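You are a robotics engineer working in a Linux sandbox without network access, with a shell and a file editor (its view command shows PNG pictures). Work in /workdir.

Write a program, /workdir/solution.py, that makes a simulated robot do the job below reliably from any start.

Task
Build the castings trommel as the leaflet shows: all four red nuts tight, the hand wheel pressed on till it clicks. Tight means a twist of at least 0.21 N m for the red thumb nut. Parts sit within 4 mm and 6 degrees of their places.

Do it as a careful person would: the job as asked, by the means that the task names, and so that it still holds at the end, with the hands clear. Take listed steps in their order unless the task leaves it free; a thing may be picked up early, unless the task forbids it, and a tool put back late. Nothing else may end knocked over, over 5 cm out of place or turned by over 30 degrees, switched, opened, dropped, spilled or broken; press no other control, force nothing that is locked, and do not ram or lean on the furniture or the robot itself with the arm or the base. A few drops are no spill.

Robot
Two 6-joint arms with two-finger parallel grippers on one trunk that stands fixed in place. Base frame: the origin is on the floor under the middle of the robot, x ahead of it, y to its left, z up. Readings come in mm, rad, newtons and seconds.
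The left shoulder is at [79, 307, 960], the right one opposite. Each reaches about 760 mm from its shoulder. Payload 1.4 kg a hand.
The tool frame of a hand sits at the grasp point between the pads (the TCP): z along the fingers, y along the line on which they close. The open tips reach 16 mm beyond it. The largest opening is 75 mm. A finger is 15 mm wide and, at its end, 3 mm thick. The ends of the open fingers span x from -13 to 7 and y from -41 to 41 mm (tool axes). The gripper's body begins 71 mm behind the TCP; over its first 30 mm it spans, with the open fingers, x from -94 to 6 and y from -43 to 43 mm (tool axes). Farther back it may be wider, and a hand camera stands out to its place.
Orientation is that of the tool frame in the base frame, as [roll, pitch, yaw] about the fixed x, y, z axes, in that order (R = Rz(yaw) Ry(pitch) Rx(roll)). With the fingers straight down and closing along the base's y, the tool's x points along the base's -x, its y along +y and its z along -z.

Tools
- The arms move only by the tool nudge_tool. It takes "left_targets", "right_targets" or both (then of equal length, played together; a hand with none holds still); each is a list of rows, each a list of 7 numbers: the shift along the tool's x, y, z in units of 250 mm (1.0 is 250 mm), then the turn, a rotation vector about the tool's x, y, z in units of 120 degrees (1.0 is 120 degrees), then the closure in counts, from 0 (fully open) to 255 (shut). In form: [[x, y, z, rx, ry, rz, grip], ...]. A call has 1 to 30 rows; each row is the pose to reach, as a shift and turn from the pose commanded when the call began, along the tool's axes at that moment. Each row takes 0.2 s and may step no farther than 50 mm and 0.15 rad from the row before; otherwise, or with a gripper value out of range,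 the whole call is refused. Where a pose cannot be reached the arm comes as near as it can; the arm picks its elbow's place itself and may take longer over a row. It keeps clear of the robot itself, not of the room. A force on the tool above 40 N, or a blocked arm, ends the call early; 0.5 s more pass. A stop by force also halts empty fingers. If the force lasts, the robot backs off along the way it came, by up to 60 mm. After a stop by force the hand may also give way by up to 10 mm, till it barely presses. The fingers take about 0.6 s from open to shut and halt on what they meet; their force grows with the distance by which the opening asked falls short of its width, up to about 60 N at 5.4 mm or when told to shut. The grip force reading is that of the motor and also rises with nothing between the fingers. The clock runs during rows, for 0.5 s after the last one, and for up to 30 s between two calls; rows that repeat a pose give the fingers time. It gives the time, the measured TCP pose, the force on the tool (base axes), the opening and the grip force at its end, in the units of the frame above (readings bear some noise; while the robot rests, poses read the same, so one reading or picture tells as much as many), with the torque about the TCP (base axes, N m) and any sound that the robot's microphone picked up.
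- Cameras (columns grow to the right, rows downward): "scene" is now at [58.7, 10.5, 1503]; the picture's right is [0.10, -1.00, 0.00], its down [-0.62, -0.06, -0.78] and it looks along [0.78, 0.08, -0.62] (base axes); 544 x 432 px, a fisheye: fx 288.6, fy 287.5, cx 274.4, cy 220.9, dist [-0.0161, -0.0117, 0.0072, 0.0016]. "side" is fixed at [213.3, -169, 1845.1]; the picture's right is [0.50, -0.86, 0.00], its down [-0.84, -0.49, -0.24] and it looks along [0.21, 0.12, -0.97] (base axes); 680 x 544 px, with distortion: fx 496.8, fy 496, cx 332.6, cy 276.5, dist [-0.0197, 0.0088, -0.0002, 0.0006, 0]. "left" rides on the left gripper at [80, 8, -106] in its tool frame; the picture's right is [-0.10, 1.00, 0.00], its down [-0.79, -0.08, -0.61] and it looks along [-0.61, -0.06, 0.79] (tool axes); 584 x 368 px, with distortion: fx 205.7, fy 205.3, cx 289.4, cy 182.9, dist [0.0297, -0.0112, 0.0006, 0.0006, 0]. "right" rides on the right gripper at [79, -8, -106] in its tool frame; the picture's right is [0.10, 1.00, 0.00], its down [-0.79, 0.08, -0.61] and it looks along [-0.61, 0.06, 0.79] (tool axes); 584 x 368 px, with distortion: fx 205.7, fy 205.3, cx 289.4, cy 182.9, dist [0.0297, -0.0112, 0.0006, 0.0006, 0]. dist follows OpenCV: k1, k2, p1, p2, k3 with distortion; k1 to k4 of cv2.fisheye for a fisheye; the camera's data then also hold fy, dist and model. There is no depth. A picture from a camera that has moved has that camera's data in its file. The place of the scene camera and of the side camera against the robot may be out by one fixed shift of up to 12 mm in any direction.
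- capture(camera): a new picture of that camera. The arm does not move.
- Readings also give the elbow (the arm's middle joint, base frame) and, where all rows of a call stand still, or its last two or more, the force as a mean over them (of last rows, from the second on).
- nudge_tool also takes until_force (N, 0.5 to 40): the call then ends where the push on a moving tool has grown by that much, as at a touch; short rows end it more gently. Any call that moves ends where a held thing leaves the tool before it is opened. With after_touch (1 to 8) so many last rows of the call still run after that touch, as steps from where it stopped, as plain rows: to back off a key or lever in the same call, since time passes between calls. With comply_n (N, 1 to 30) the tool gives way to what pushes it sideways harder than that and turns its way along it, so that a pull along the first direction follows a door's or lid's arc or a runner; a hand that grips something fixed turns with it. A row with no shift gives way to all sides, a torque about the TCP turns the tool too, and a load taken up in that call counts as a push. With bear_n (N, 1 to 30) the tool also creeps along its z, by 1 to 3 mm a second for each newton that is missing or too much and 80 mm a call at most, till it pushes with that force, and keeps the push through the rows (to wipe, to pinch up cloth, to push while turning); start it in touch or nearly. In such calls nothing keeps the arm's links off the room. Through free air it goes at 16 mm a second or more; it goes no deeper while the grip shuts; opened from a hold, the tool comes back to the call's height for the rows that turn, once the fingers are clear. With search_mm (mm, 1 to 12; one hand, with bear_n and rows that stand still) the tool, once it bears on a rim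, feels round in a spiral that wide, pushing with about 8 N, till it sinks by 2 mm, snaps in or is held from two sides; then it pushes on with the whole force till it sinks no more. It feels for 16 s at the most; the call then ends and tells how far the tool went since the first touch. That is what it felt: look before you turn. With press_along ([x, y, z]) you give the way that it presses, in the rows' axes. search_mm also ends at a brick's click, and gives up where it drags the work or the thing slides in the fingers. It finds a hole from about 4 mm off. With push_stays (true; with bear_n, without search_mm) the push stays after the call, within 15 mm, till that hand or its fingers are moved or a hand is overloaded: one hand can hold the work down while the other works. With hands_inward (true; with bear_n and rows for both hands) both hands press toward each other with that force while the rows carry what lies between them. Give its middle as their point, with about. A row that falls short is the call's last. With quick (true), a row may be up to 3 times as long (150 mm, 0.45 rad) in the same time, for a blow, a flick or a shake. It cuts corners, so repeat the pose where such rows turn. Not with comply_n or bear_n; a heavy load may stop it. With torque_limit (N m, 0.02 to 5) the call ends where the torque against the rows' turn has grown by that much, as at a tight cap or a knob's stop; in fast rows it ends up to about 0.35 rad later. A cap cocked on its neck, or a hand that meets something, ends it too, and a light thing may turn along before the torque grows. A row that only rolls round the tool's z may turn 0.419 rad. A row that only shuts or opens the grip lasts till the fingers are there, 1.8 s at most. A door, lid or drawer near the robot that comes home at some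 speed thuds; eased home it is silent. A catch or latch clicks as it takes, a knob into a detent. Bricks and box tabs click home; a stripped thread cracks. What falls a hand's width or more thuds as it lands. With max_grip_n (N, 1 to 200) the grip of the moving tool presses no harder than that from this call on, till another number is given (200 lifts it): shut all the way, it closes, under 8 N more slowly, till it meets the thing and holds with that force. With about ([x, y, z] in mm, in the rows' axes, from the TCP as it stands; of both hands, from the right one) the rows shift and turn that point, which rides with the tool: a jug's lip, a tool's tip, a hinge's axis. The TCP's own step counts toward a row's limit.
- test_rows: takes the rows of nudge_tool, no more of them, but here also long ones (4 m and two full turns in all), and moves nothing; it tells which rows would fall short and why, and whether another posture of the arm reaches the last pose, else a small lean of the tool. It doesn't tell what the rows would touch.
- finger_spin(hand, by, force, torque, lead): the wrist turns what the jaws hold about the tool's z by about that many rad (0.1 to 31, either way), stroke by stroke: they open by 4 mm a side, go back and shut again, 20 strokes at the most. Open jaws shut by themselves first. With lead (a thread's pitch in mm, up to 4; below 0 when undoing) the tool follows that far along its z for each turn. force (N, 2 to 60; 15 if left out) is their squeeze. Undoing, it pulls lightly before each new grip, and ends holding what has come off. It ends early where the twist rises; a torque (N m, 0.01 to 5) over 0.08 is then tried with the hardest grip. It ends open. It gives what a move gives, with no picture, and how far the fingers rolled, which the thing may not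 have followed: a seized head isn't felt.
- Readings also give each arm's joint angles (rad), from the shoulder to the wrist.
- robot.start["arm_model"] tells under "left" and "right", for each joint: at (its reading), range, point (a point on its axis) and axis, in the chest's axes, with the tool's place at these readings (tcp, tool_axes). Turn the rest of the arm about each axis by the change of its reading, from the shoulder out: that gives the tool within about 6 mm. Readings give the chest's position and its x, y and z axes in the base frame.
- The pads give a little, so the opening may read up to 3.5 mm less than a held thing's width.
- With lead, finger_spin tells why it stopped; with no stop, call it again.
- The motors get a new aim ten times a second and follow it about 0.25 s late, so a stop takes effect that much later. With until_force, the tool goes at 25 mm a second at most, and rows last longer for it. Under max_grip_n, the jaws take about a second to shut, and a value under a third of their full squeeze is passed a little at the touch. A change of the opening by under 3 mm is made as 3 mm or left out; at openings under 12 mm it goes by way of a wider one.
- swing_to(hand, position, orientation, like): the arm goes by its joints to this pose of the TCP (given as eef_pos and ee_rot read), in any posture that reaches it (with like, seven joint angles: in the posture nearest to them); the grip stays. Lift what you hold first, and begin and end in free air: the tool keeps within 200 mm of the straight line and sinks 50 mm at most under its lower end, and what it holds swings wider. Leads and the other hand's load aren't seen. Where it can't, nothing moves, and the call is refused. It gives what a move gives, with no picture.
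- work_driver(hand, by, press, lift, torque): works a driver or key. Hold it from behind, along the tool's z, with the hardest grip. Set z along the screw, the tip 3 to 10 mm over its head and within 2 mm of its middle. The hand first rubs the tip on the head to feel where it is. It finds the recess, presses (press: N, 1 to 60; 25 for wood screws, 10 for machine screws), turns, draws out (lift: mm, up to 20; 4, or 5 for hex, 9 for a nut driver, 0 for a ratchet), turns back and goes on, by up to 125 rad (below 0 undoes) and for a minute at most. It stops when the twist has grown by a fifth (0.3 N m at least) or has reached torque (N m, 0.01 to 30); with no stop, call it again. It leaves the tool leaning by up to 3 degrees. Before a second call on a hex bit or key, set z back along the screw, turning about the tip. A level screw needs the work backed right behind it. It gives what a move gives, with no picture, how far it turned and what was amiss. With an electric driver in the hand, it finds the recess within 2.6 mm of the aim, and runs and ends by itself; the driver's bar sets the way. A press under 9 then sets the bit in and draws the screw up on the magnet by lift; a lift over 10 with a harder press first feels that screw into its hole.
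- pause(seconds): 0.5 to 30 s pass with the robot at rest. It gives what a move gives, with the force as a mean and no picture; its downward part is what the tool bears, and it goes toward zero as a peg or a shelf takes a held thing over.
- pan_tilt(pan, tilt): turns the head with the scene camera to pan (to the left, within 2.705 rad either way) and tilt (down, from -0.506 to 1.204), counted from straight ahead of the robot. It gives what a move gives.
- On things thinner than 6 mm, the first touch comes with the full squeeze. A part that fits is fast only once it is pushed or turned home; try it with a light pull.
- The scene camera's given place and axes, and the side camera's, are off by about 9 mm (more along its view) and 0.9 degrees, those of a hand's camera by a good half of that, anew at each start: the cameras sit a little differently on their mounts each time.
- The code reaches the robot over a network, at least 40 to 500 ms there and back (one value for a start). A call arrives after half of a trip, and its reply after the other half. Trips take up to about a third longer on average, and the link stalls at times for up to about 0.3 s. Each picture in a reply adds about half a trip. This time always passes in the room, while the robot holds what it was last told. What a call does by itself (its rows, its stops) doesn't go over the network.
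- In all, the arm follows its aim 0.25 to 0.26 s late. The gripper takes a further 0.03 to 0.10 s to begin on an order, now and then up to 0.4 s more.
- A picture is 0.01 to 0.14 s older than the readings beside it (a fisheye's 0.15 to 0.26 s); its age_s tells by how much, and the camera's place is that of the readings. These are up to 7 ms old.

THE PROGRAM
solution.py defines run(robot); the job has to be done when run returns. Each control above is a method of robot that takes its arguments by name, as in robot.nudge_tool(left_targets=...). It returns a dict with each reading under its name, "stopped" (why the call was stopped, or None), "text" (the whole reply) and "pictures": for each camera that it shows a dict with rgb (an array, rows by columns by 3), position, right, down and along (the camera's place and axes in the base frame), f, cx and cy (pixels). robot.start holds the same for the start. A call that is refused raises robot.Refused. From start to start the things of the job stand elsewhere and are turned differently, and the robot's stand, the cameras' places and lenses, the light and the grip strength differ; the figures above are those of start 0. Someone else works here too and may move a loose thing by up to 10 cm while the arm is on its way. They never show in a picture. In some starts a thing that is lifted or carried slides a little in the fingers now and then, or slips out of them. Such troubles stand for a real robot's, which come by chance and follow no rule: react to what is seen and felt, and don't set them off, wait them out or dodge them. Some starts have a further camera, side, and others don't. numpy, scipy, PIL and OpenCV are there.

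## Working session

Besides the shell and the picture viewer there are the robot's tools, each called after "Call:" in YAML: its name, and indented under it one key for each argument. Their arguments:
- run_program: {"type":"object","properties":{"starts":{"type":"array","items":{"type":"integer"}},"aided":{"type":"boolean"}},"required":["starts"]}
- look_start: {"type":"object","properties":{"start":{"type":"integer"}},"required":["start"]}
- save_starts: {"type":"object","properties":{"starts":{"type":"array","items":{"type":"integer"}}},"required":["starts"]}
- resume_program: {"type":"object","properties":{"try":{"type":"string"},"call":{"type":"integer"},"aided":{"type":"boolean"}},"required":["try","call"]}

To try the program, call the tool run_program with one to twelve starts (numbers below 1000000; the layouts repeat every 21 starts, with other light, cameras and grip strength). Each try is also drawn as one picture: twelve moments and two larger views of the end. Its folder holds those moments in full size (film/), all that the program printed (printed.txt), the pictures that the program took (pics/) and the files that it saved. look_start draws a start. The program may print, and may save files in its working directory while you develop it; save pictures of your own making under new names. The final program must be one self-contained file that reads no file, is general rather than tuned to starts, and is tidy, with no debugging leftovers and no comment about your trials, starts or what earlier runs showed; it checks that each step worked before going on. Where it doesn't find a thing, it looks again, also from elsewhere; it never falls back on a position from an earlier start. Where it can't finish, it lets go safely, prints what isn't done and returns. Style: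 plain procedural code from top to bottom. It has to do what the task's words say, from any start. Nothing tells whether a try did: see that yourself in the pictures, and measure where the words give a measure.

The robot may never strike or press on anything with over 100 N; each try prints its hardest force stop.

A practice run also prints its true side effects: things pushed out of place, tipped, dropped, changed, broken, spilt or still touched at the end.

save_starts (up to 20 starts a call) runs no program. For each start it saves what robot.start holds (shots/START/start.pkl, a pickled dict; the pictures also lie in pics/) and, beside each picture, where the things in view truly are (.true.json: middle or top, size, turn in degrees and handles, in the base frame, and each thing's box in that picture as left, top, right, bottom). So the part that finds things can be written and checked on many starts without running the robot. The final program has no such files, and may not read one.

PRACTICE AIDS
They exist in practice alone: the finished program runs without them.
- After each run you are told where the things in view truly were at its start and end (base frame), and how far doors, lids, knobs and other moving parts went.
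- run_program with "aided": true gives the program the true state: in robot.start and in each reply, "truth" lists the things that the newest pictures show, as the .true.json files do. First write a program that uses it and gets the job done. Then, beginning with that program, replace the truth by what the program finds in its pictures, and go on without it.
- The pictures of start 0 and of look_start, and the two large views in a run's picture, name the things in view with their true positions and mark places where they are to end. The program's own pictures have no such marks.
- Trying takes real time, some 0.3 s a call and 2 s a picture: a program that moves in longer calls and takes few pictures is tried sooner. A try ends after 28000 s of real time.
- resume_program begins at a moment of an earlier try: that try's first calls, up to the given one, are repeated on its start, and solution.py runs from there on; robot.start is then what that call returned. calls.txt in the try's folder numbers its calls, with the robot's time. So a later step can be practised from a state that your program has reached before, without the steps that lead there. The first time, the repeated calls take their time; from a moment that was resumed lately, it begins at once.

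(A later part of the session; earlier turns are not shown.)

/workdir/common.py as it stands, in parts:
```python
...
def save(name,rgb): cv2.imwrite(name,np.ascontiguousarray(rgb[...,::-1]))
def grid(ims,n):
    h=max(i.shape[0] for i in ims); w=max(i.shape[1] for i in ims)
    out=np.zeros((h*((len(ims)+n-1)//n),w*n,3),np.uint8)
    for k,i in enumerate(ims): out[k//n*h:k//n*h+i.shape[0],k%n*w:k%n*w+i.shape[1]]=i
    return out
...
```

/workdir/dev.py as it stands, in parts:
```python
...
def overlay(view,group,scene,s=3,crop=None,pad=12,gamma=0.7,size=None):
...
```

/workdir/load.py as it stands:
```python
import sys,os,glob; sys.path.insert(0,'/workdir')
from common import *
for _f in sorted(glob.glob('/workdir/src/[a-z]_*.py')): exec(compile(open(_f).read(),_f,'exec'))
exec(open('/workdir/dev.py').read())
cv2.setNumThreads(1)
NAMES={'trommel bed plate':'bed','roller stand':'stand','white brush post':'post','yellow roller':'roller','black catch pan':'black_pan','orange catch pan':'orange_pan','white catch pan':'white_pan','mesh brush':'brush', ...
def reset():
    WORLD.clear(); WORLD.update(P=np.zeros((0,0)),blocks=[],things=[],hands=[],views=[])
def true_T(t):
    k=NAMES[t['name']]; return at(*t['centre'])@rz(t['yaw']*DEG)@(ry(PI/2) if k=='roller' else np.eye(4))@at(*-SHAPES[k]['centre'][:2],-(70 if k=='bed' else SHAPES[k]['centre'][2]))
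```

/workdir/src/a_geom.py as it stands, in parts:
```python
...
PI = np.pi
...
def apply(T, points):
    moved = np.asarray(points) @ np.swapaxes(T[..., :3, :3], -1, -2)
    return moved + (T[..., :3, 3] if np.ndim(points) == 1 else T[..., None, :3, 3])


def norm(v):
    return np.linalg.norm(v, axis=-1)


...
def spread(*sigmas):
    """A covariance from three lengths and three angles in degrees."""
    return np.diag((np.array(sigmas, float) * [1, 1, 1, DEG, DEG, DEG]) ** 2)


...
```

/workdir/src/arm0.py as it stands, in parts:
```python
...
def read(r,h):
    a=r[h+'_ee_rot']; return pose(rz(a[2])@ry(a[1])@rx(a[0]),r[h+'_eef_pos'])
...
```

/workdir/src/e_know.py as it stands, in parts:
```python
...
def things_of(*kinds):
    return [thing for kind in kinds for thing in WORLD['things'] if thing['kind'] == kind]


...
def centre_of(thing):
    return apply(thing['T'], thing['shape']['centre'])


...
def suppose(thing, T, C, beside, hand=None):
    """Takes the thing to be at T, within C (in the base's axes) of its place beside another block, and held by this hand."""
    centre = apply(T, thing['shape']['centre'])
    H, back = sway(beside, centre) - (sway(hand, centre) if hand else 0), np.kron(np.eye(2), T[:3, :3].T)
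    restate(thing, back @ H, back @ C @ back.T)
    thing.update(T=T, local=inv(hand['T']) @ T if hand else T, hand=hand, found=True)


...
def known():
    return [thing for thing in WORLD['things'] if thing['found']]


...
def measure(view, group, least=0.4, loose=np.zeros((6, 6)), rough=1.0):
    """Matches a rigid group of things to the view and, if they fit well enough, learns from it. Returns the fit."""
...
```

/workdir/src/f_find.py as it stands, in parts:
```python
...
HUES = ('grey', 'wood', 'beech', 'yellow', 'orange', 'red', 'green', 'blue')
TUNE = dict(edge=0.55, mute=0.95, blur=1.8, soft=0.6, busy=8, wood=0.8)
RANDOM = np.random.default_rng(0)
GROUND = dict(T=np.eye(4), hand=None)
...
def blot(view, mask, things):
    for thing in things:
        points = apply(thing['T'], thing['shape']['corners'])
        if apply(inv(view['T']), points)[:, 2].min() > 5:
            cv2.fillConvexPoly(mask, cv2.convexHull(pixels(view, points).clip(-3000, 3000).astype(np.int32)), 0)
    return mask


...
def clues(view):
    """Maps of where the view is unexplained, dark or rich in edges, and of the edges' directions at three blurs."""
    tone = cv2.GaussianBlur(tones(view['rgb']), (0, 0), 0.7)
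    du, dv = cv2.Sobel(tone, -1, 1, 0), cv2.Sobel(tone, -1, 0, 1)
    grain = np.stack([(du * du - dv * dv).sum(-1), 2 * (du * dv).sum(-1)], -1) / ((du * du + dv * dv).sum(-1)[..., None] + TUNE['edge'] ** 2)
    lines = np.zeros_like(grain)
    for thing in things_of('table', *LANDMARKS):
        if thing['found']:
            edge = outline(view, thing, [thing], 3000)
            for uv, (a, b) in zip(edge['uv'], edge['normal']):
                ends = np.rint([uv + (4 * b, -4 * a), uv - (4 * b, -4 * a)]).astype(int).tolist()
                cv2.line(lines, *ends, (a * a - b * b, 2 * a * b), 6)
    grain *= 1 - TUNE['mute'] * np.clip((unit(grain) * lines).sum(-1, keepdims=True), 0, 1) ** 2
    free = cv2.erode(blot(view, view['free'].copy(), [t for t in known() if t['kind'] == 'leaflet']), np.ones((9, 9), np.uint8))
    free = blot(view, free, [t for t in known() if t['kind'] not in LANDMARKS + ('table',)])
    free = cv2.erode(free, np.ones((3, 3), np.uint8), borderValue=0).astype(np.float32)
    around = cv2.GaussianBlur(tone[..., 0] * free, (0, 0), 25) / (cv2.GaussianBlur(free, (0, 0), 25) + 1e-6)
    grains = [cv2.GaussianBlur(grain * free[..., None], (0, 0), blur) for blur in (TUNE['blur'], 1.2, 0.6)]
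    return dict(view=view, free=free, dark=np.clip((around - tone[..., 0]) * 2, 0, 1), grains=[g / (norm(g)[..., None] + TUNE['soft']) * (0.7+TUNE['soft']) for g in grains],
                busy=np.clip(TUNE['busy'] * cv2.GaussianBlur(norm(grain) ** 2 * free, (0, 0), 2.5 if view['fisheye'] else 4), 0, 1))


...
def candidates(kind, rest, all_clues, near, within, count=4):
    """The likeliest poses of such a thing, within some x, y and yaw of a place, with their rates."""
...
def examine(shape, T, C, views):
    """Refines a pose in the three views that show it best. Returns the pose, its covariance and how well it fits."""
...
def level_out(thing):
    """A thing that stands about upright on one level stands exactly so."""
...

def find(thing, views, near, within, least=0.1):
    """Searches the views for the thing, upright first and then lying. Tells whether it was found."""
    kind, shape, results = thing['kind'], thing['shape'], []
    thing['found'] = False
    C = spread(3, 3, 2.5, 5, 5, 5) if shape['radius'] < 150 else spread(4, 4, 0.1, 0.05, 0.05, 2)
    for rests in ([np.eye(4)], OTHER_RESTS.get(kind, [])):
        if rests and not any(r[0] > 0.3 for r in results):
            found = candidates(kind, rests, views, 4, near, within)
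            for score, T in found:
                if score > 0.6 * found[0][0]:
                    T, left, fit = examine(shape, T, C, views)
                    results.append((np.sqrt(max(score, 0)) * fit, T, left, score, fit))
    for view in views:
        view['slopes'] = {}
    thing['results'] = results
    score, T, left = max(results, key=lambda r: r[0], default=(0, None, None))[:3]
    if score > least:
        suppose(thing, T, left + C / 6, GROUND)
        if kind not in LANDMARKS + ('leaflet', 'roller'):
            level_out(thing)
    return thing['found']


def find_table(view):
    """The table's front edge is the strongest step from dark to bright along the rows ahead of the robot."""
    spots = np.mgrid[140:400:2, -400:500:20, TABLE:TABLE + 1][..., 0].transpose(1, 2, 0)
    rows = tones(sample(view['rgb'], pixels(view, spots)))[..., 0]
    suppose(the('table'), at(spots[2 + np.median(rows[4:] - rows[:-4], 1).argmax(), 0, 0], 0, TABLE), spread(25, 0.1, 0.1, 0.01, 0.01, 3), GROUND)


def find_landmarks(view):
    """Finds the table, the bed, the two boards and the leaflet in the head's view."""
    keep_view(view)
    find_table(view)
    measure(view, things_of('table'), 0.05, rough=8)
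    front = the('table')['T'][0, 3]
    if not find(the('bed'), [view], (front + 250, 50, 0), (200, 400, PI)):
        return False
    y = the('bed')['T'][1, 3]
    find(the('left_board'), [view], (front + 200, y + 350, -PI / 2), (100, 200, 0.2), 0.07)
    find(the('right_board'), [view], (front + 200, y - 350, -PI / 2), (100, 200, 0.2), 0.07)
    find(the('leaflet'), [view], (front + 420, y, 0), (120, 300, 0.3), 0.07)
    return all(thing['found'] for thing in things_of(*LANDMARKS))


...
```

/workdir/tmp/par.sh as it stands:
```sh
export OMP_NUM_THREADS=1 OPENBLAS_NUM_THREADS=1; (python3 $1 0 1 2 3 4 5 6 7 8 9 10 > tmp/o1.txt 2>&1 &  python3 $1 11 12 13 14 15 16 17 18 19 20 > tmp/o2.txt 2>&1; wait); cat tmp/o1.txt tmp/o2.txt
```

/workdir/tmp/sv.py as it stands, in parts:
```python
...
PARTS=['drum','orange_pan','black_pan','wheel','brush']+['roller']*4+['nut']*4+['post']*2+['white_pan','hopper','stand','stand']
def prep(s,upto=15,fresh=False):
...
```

```bash
cd /workdir && python3 - <<'EOF'
s=open('src/f_find.py').read()
for k,v in dict(edge=0.55, mute=0.95, blur=1.8, busy=7, wood=0.8).items(): s=s.replace("TUNE['%s']"%k,str(v))
s=s.replace("grains=[g / (norm(g)[..., None] + TUNE['soft']) * (0.7+TUNE['soft']) for g in grains],","\n                grains=[1.3 * g / (norm(g)[..., None] + 0.6) for g in grains],").replace(", \n",",\n")
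s=s[:s.index('TUNE = dict')]+s[s.index('RANDOM = '):]
a=s.index('def find(thing'); b=s.index('def find_table')
s=s[:a]+'''def find(thing, all_clues, near, within, least=0.16):
    """Searches the views for the thing, upright first and then lying. Tells whether it was found."""
    kind, shape, views = thing['kind'], thing['shape'], [clue['view'] for clue in all_clues]
    thing['found'], best = False, (least, None, None)
    thing['results'] = []
    C = spread(2.5, 2.5, 2, 4, 4, 4) if shape['radius'] < 150 else spread(4, 4, 0.1, 0.05, 0.05, 2)
    for rest in [np.eye(4)] + OTHER_RESTS.get(kind, []) + [np.eye(4)]:
        found = candidates(kind, rest, all_clues, near, within)
        for score, T in found:
            if score > 0.65 * found[0][0] and score > 2.5 * best[0] ** 2 and best[0] < 0.3:
                T, left, fit = examine(shape, T, C, views)
                best = max(best, (np.sqrt(score) * fit, T, left), key=lambda r: r[0])
                thing['results'].append((np.sqrt(score) * fit, score, fit))
        if best[0] > 0.21:
            break
    for view in views:
        view['slopes'] = {}
    if best[1] is not None:
        suppose(thing, best[1], best[2] + C / 4, GROUND)
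        if kind not in LANDMARKS + ('leaflet', 'roller'):
            level_out(thing)
        for clue in all_clues:
            blot(clue['view'], clue['free'], [thing] * (kind not in LANDMARKS))
    return thing['found']


'''+s[b:]
s=s.replace("    if not find(the('bed'), [view],","    seen = [clues(view)]\n    if not find(the('bed'), seen,").replace("'), [view], (","'), seen, (").replace("(200, 400, PI))","(200, 400, PI), 0.1)")
open('src/f_find.py','w').write(s)
EOF
cat > tmp/t5.py <<'EOF'
exec(open('/workdir/tmp/sv.py').read())
for s in map(int,sys.argv[1:]):
    tr=prep(s); t1=time.time(); out=[]
    the('table')['shape']=SHAPES['table']
    suppose(the('table'),the('table')['T'],spread(6,.1,.1,.01,.01,1),GROUND); f=measure(WORLD['views'][0],things_of('table'),0.05,rough=8)
    front=the('table')['T'][0,3]
    b=[t for t in tr if 'bed' in t['name']][0]; off=np.r_[the('bed')['T'][:2,3]-b['centre'][:2],0]
    todo=[t for t in WORLD['things'][5:] if t['kind'] not in('roller','post')]
    for t in todo: t['found']=False
    cl=[clues(v) for v in WORLD['views']]
    for t in todo:
        B=the('left_board' if t['kind'] in('drum','hopper','stand') else 'right_board')['T']
        find(t,cl,(front+250,B[1,3],0),(250,300,PI),0.1)
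        cs=[np.array(x['centre'])+off for x in tr if NAMES.get(x['name'])==t['kind']]
        P=apply(t['T'],t['shape']['corners']); c=(P.min(0)+P.max(0))/2
        e=min([min(norm(c-x),norm(centre_of(t)-x)) for x in cs]) if cs and t['kind']!='nut' else 0
        out.append('%s %s%s'%(t['kind'][:3],','.join('%.0f'%(100*x) for x in sorted([r[0] for r in t['results']])[::-1][:2]),' E%.0f'%e if e>8 else ''))
    print(s,'%.1fs'%(time.time()-t1),'|'.join(out),flush=True)
    vs=WORLD['views']; parts=[t for t in known() if t['kind'] in PARTS[15:]]
    save('tmp/f%d.png'%s,grid([overlay(vs[0],parts+things_of('table'),known(),s=1.3,crop=(50,90,500,330))]+[overlay(vs[k],parts+things_of('table'),known(),s=1,crop=(0,0,584,280)) for k in (3,4)],3))
EOF
bash tmp/par.sh tmp/t5.py
```

```text
0 10.1s dru 13,12|ora 33|bla 41|whe 41|bru 35|nut 43|nut 38|nut 43|nut 41|whi 23,19|hop 30|sta 27,23|sta 24,12
1 8.4s dru 33|ora 38|bla 38|whe 39|bru 49|nut 45|nut 41|nut 43|nut 38|whi 32|hop 26|sta 24,22|sta 22,19
2 9.6s dru 37|ora 44|bla 37|whe 32|bru 28|nut 43|nut 47|nut 44|nut 49|whi 28,17|hop 23,13|sta 26,25|sta 25,22
3 8.7s dru 36|ora 43|bla 32|whe 40|bru 32|nut 47|nut 41|nut 42|nut 43|whi 28,17|hop 24,15|sta 23,21|sta 21,12
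4 9.0s dru 40|ora 37|bla 35|whe 32|bru 30|nut 42|nut 44|nut 41|nut 37|whi 29,25|hop 31|sta 23,17|sta 23,13
5 8.7s dru 34|ora 36|bla 40|whe 43|bru 51|nut 44|nut 42|nut 38|nut 43|whi 27,21|hop 36|sta 30,27|sta 26,16
6 9.6s dru 36|ora 37|bla 32|whe 41|bru 48|nut 47|nut 45|nut 43|nut 39|whi 27,24 E193|hop 23,10|sta 28,21|sta 21,11
7 11.0s dru 35|ora 34|bla 32|whe 37|bru 32|nut 44|nut 35|nut 41|nut 42|whi 27,20|hop 26,11|sta 23,21|sta 20,19
8 9.0s dru 43|ora 43|bla 38|whe 38|bru 25,15|nut 33|nut 37|nut 35|nut 33|whi 25,18|hop 28,15|sta 26,23|sta 23,8
9 9.6s dru 41|ora 42|bla 42|whe 35|bru 46|nut 51|nut 43|nut 47|nut 48|whi 25,13|hop 30|sta 26,26|sta 26,10
10 14.9s dru 41|ora 38|bla 40|whe 30|bru 27|nut 43|nut 39|nut 39|nut 37|whi 20,20|hop 23,11|sta 27,10|sta 22,13
11 7.7s dru 40|ora 37|bla 40|whe 36|bru 50|nut 46|nut 43|nut 38|nut 45|whi 31|hop 37|sta 26,25|sta 25,10
12 8.0s dru 32|ora 35|bla 45|whe 45|bru 33|nut 44|nut 44|nut 43|nut 41|whi 25,21|hop 27|sta 25,21|sta 21,13
13 8.8s dru 36|ora 42|bla 40|whe 37|bru 29,18|nut 45|nut 46|nut 43|nut 32|whi 29,18|hop 38|sta 27,21|sta 22,12
14 8.7s dru 46|ora 44|bla 30|whe 36|bru 24,13|nut 43|nut 42|nut 36|nut 41|whi 23,16|hop 35|sta 34|sta 26,13
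15 10.4s dru 40|ora 45|bla 44|whe 41|bru 29|nut 44|nut 41|nut 45|nut 26,18|whi 26,21|hop 28,11|sta 26,25|sta 25,15
16 9.1s dru 47|ora 40|bla 37|whe 35|bru 54|nut 47|nut 47|nut 47|nut 39|whi 26,20|hop 32|sta 26,24|sta 22,8
17 9.1s dru 35|ora 32|bla 39|whe 44|bru 33|nut 46|nut 47|nut 39|nut 44|whi 30,24|hop 30|sta 24,23|sta 26,10
18 18.1s dru 27,27 E8|ora 42 E8|bla 33 E9|whe 38|bru 31|nut 44|nut 44|nut 42|nut 39|whi 26,16 E9|hop 18,18|sta 23,21|sta 21,8
19 10.9s dru 34|ora 36|bla 32|whe 34|bru 33|nut 44|nut 41|nut 42|nut 44|whi 29,20|hop 29,13|sta 24,21|sta 21,20
20 10.1s dru 34|ora 46|bla 35|whe 36|bru 41|nut 38|nut 43|nut 44|nut 39|whi 22,20 E201|hop 33|sta 27,25|sta 24
```

```bash
cd /workdir && python3 -c "
from common import *
ims=[cv2.imread('tmp/f%d.png'%s)[...,::-1] for s in (6,20,10,18)]
save('tmp/a.png',grid(ims,1))"
```

```text
(no output)
```

View /workdir/tmp/a.png

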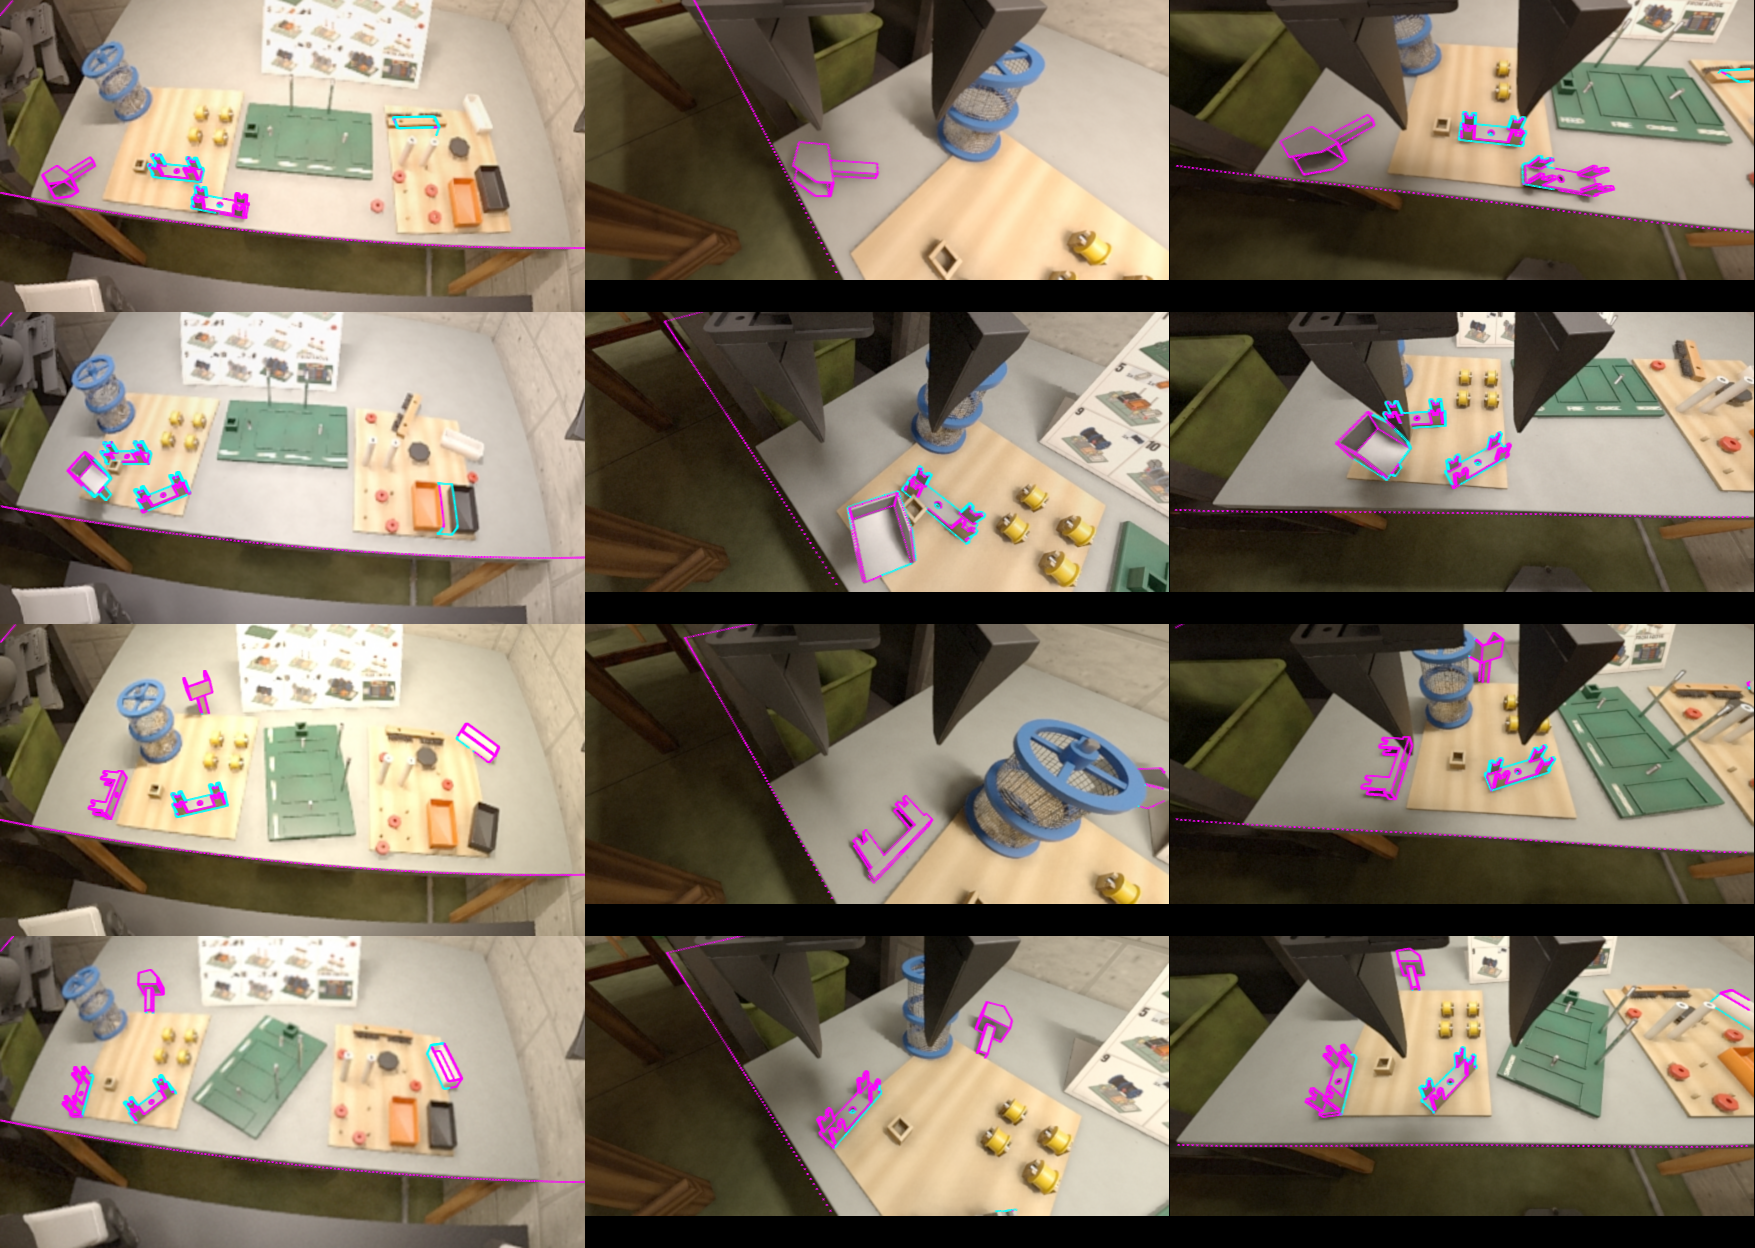

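```bash
cd /workdir
ls runs/007_start0/film
```

```text
00_0s.png
01_6s.png
02_14s.png
03_27s.png
04_34s.png
05_47s.png
06_55s.png
07_66s.png
08_72s.png
09_84s.png
10_90s.png
11_96s.png
```

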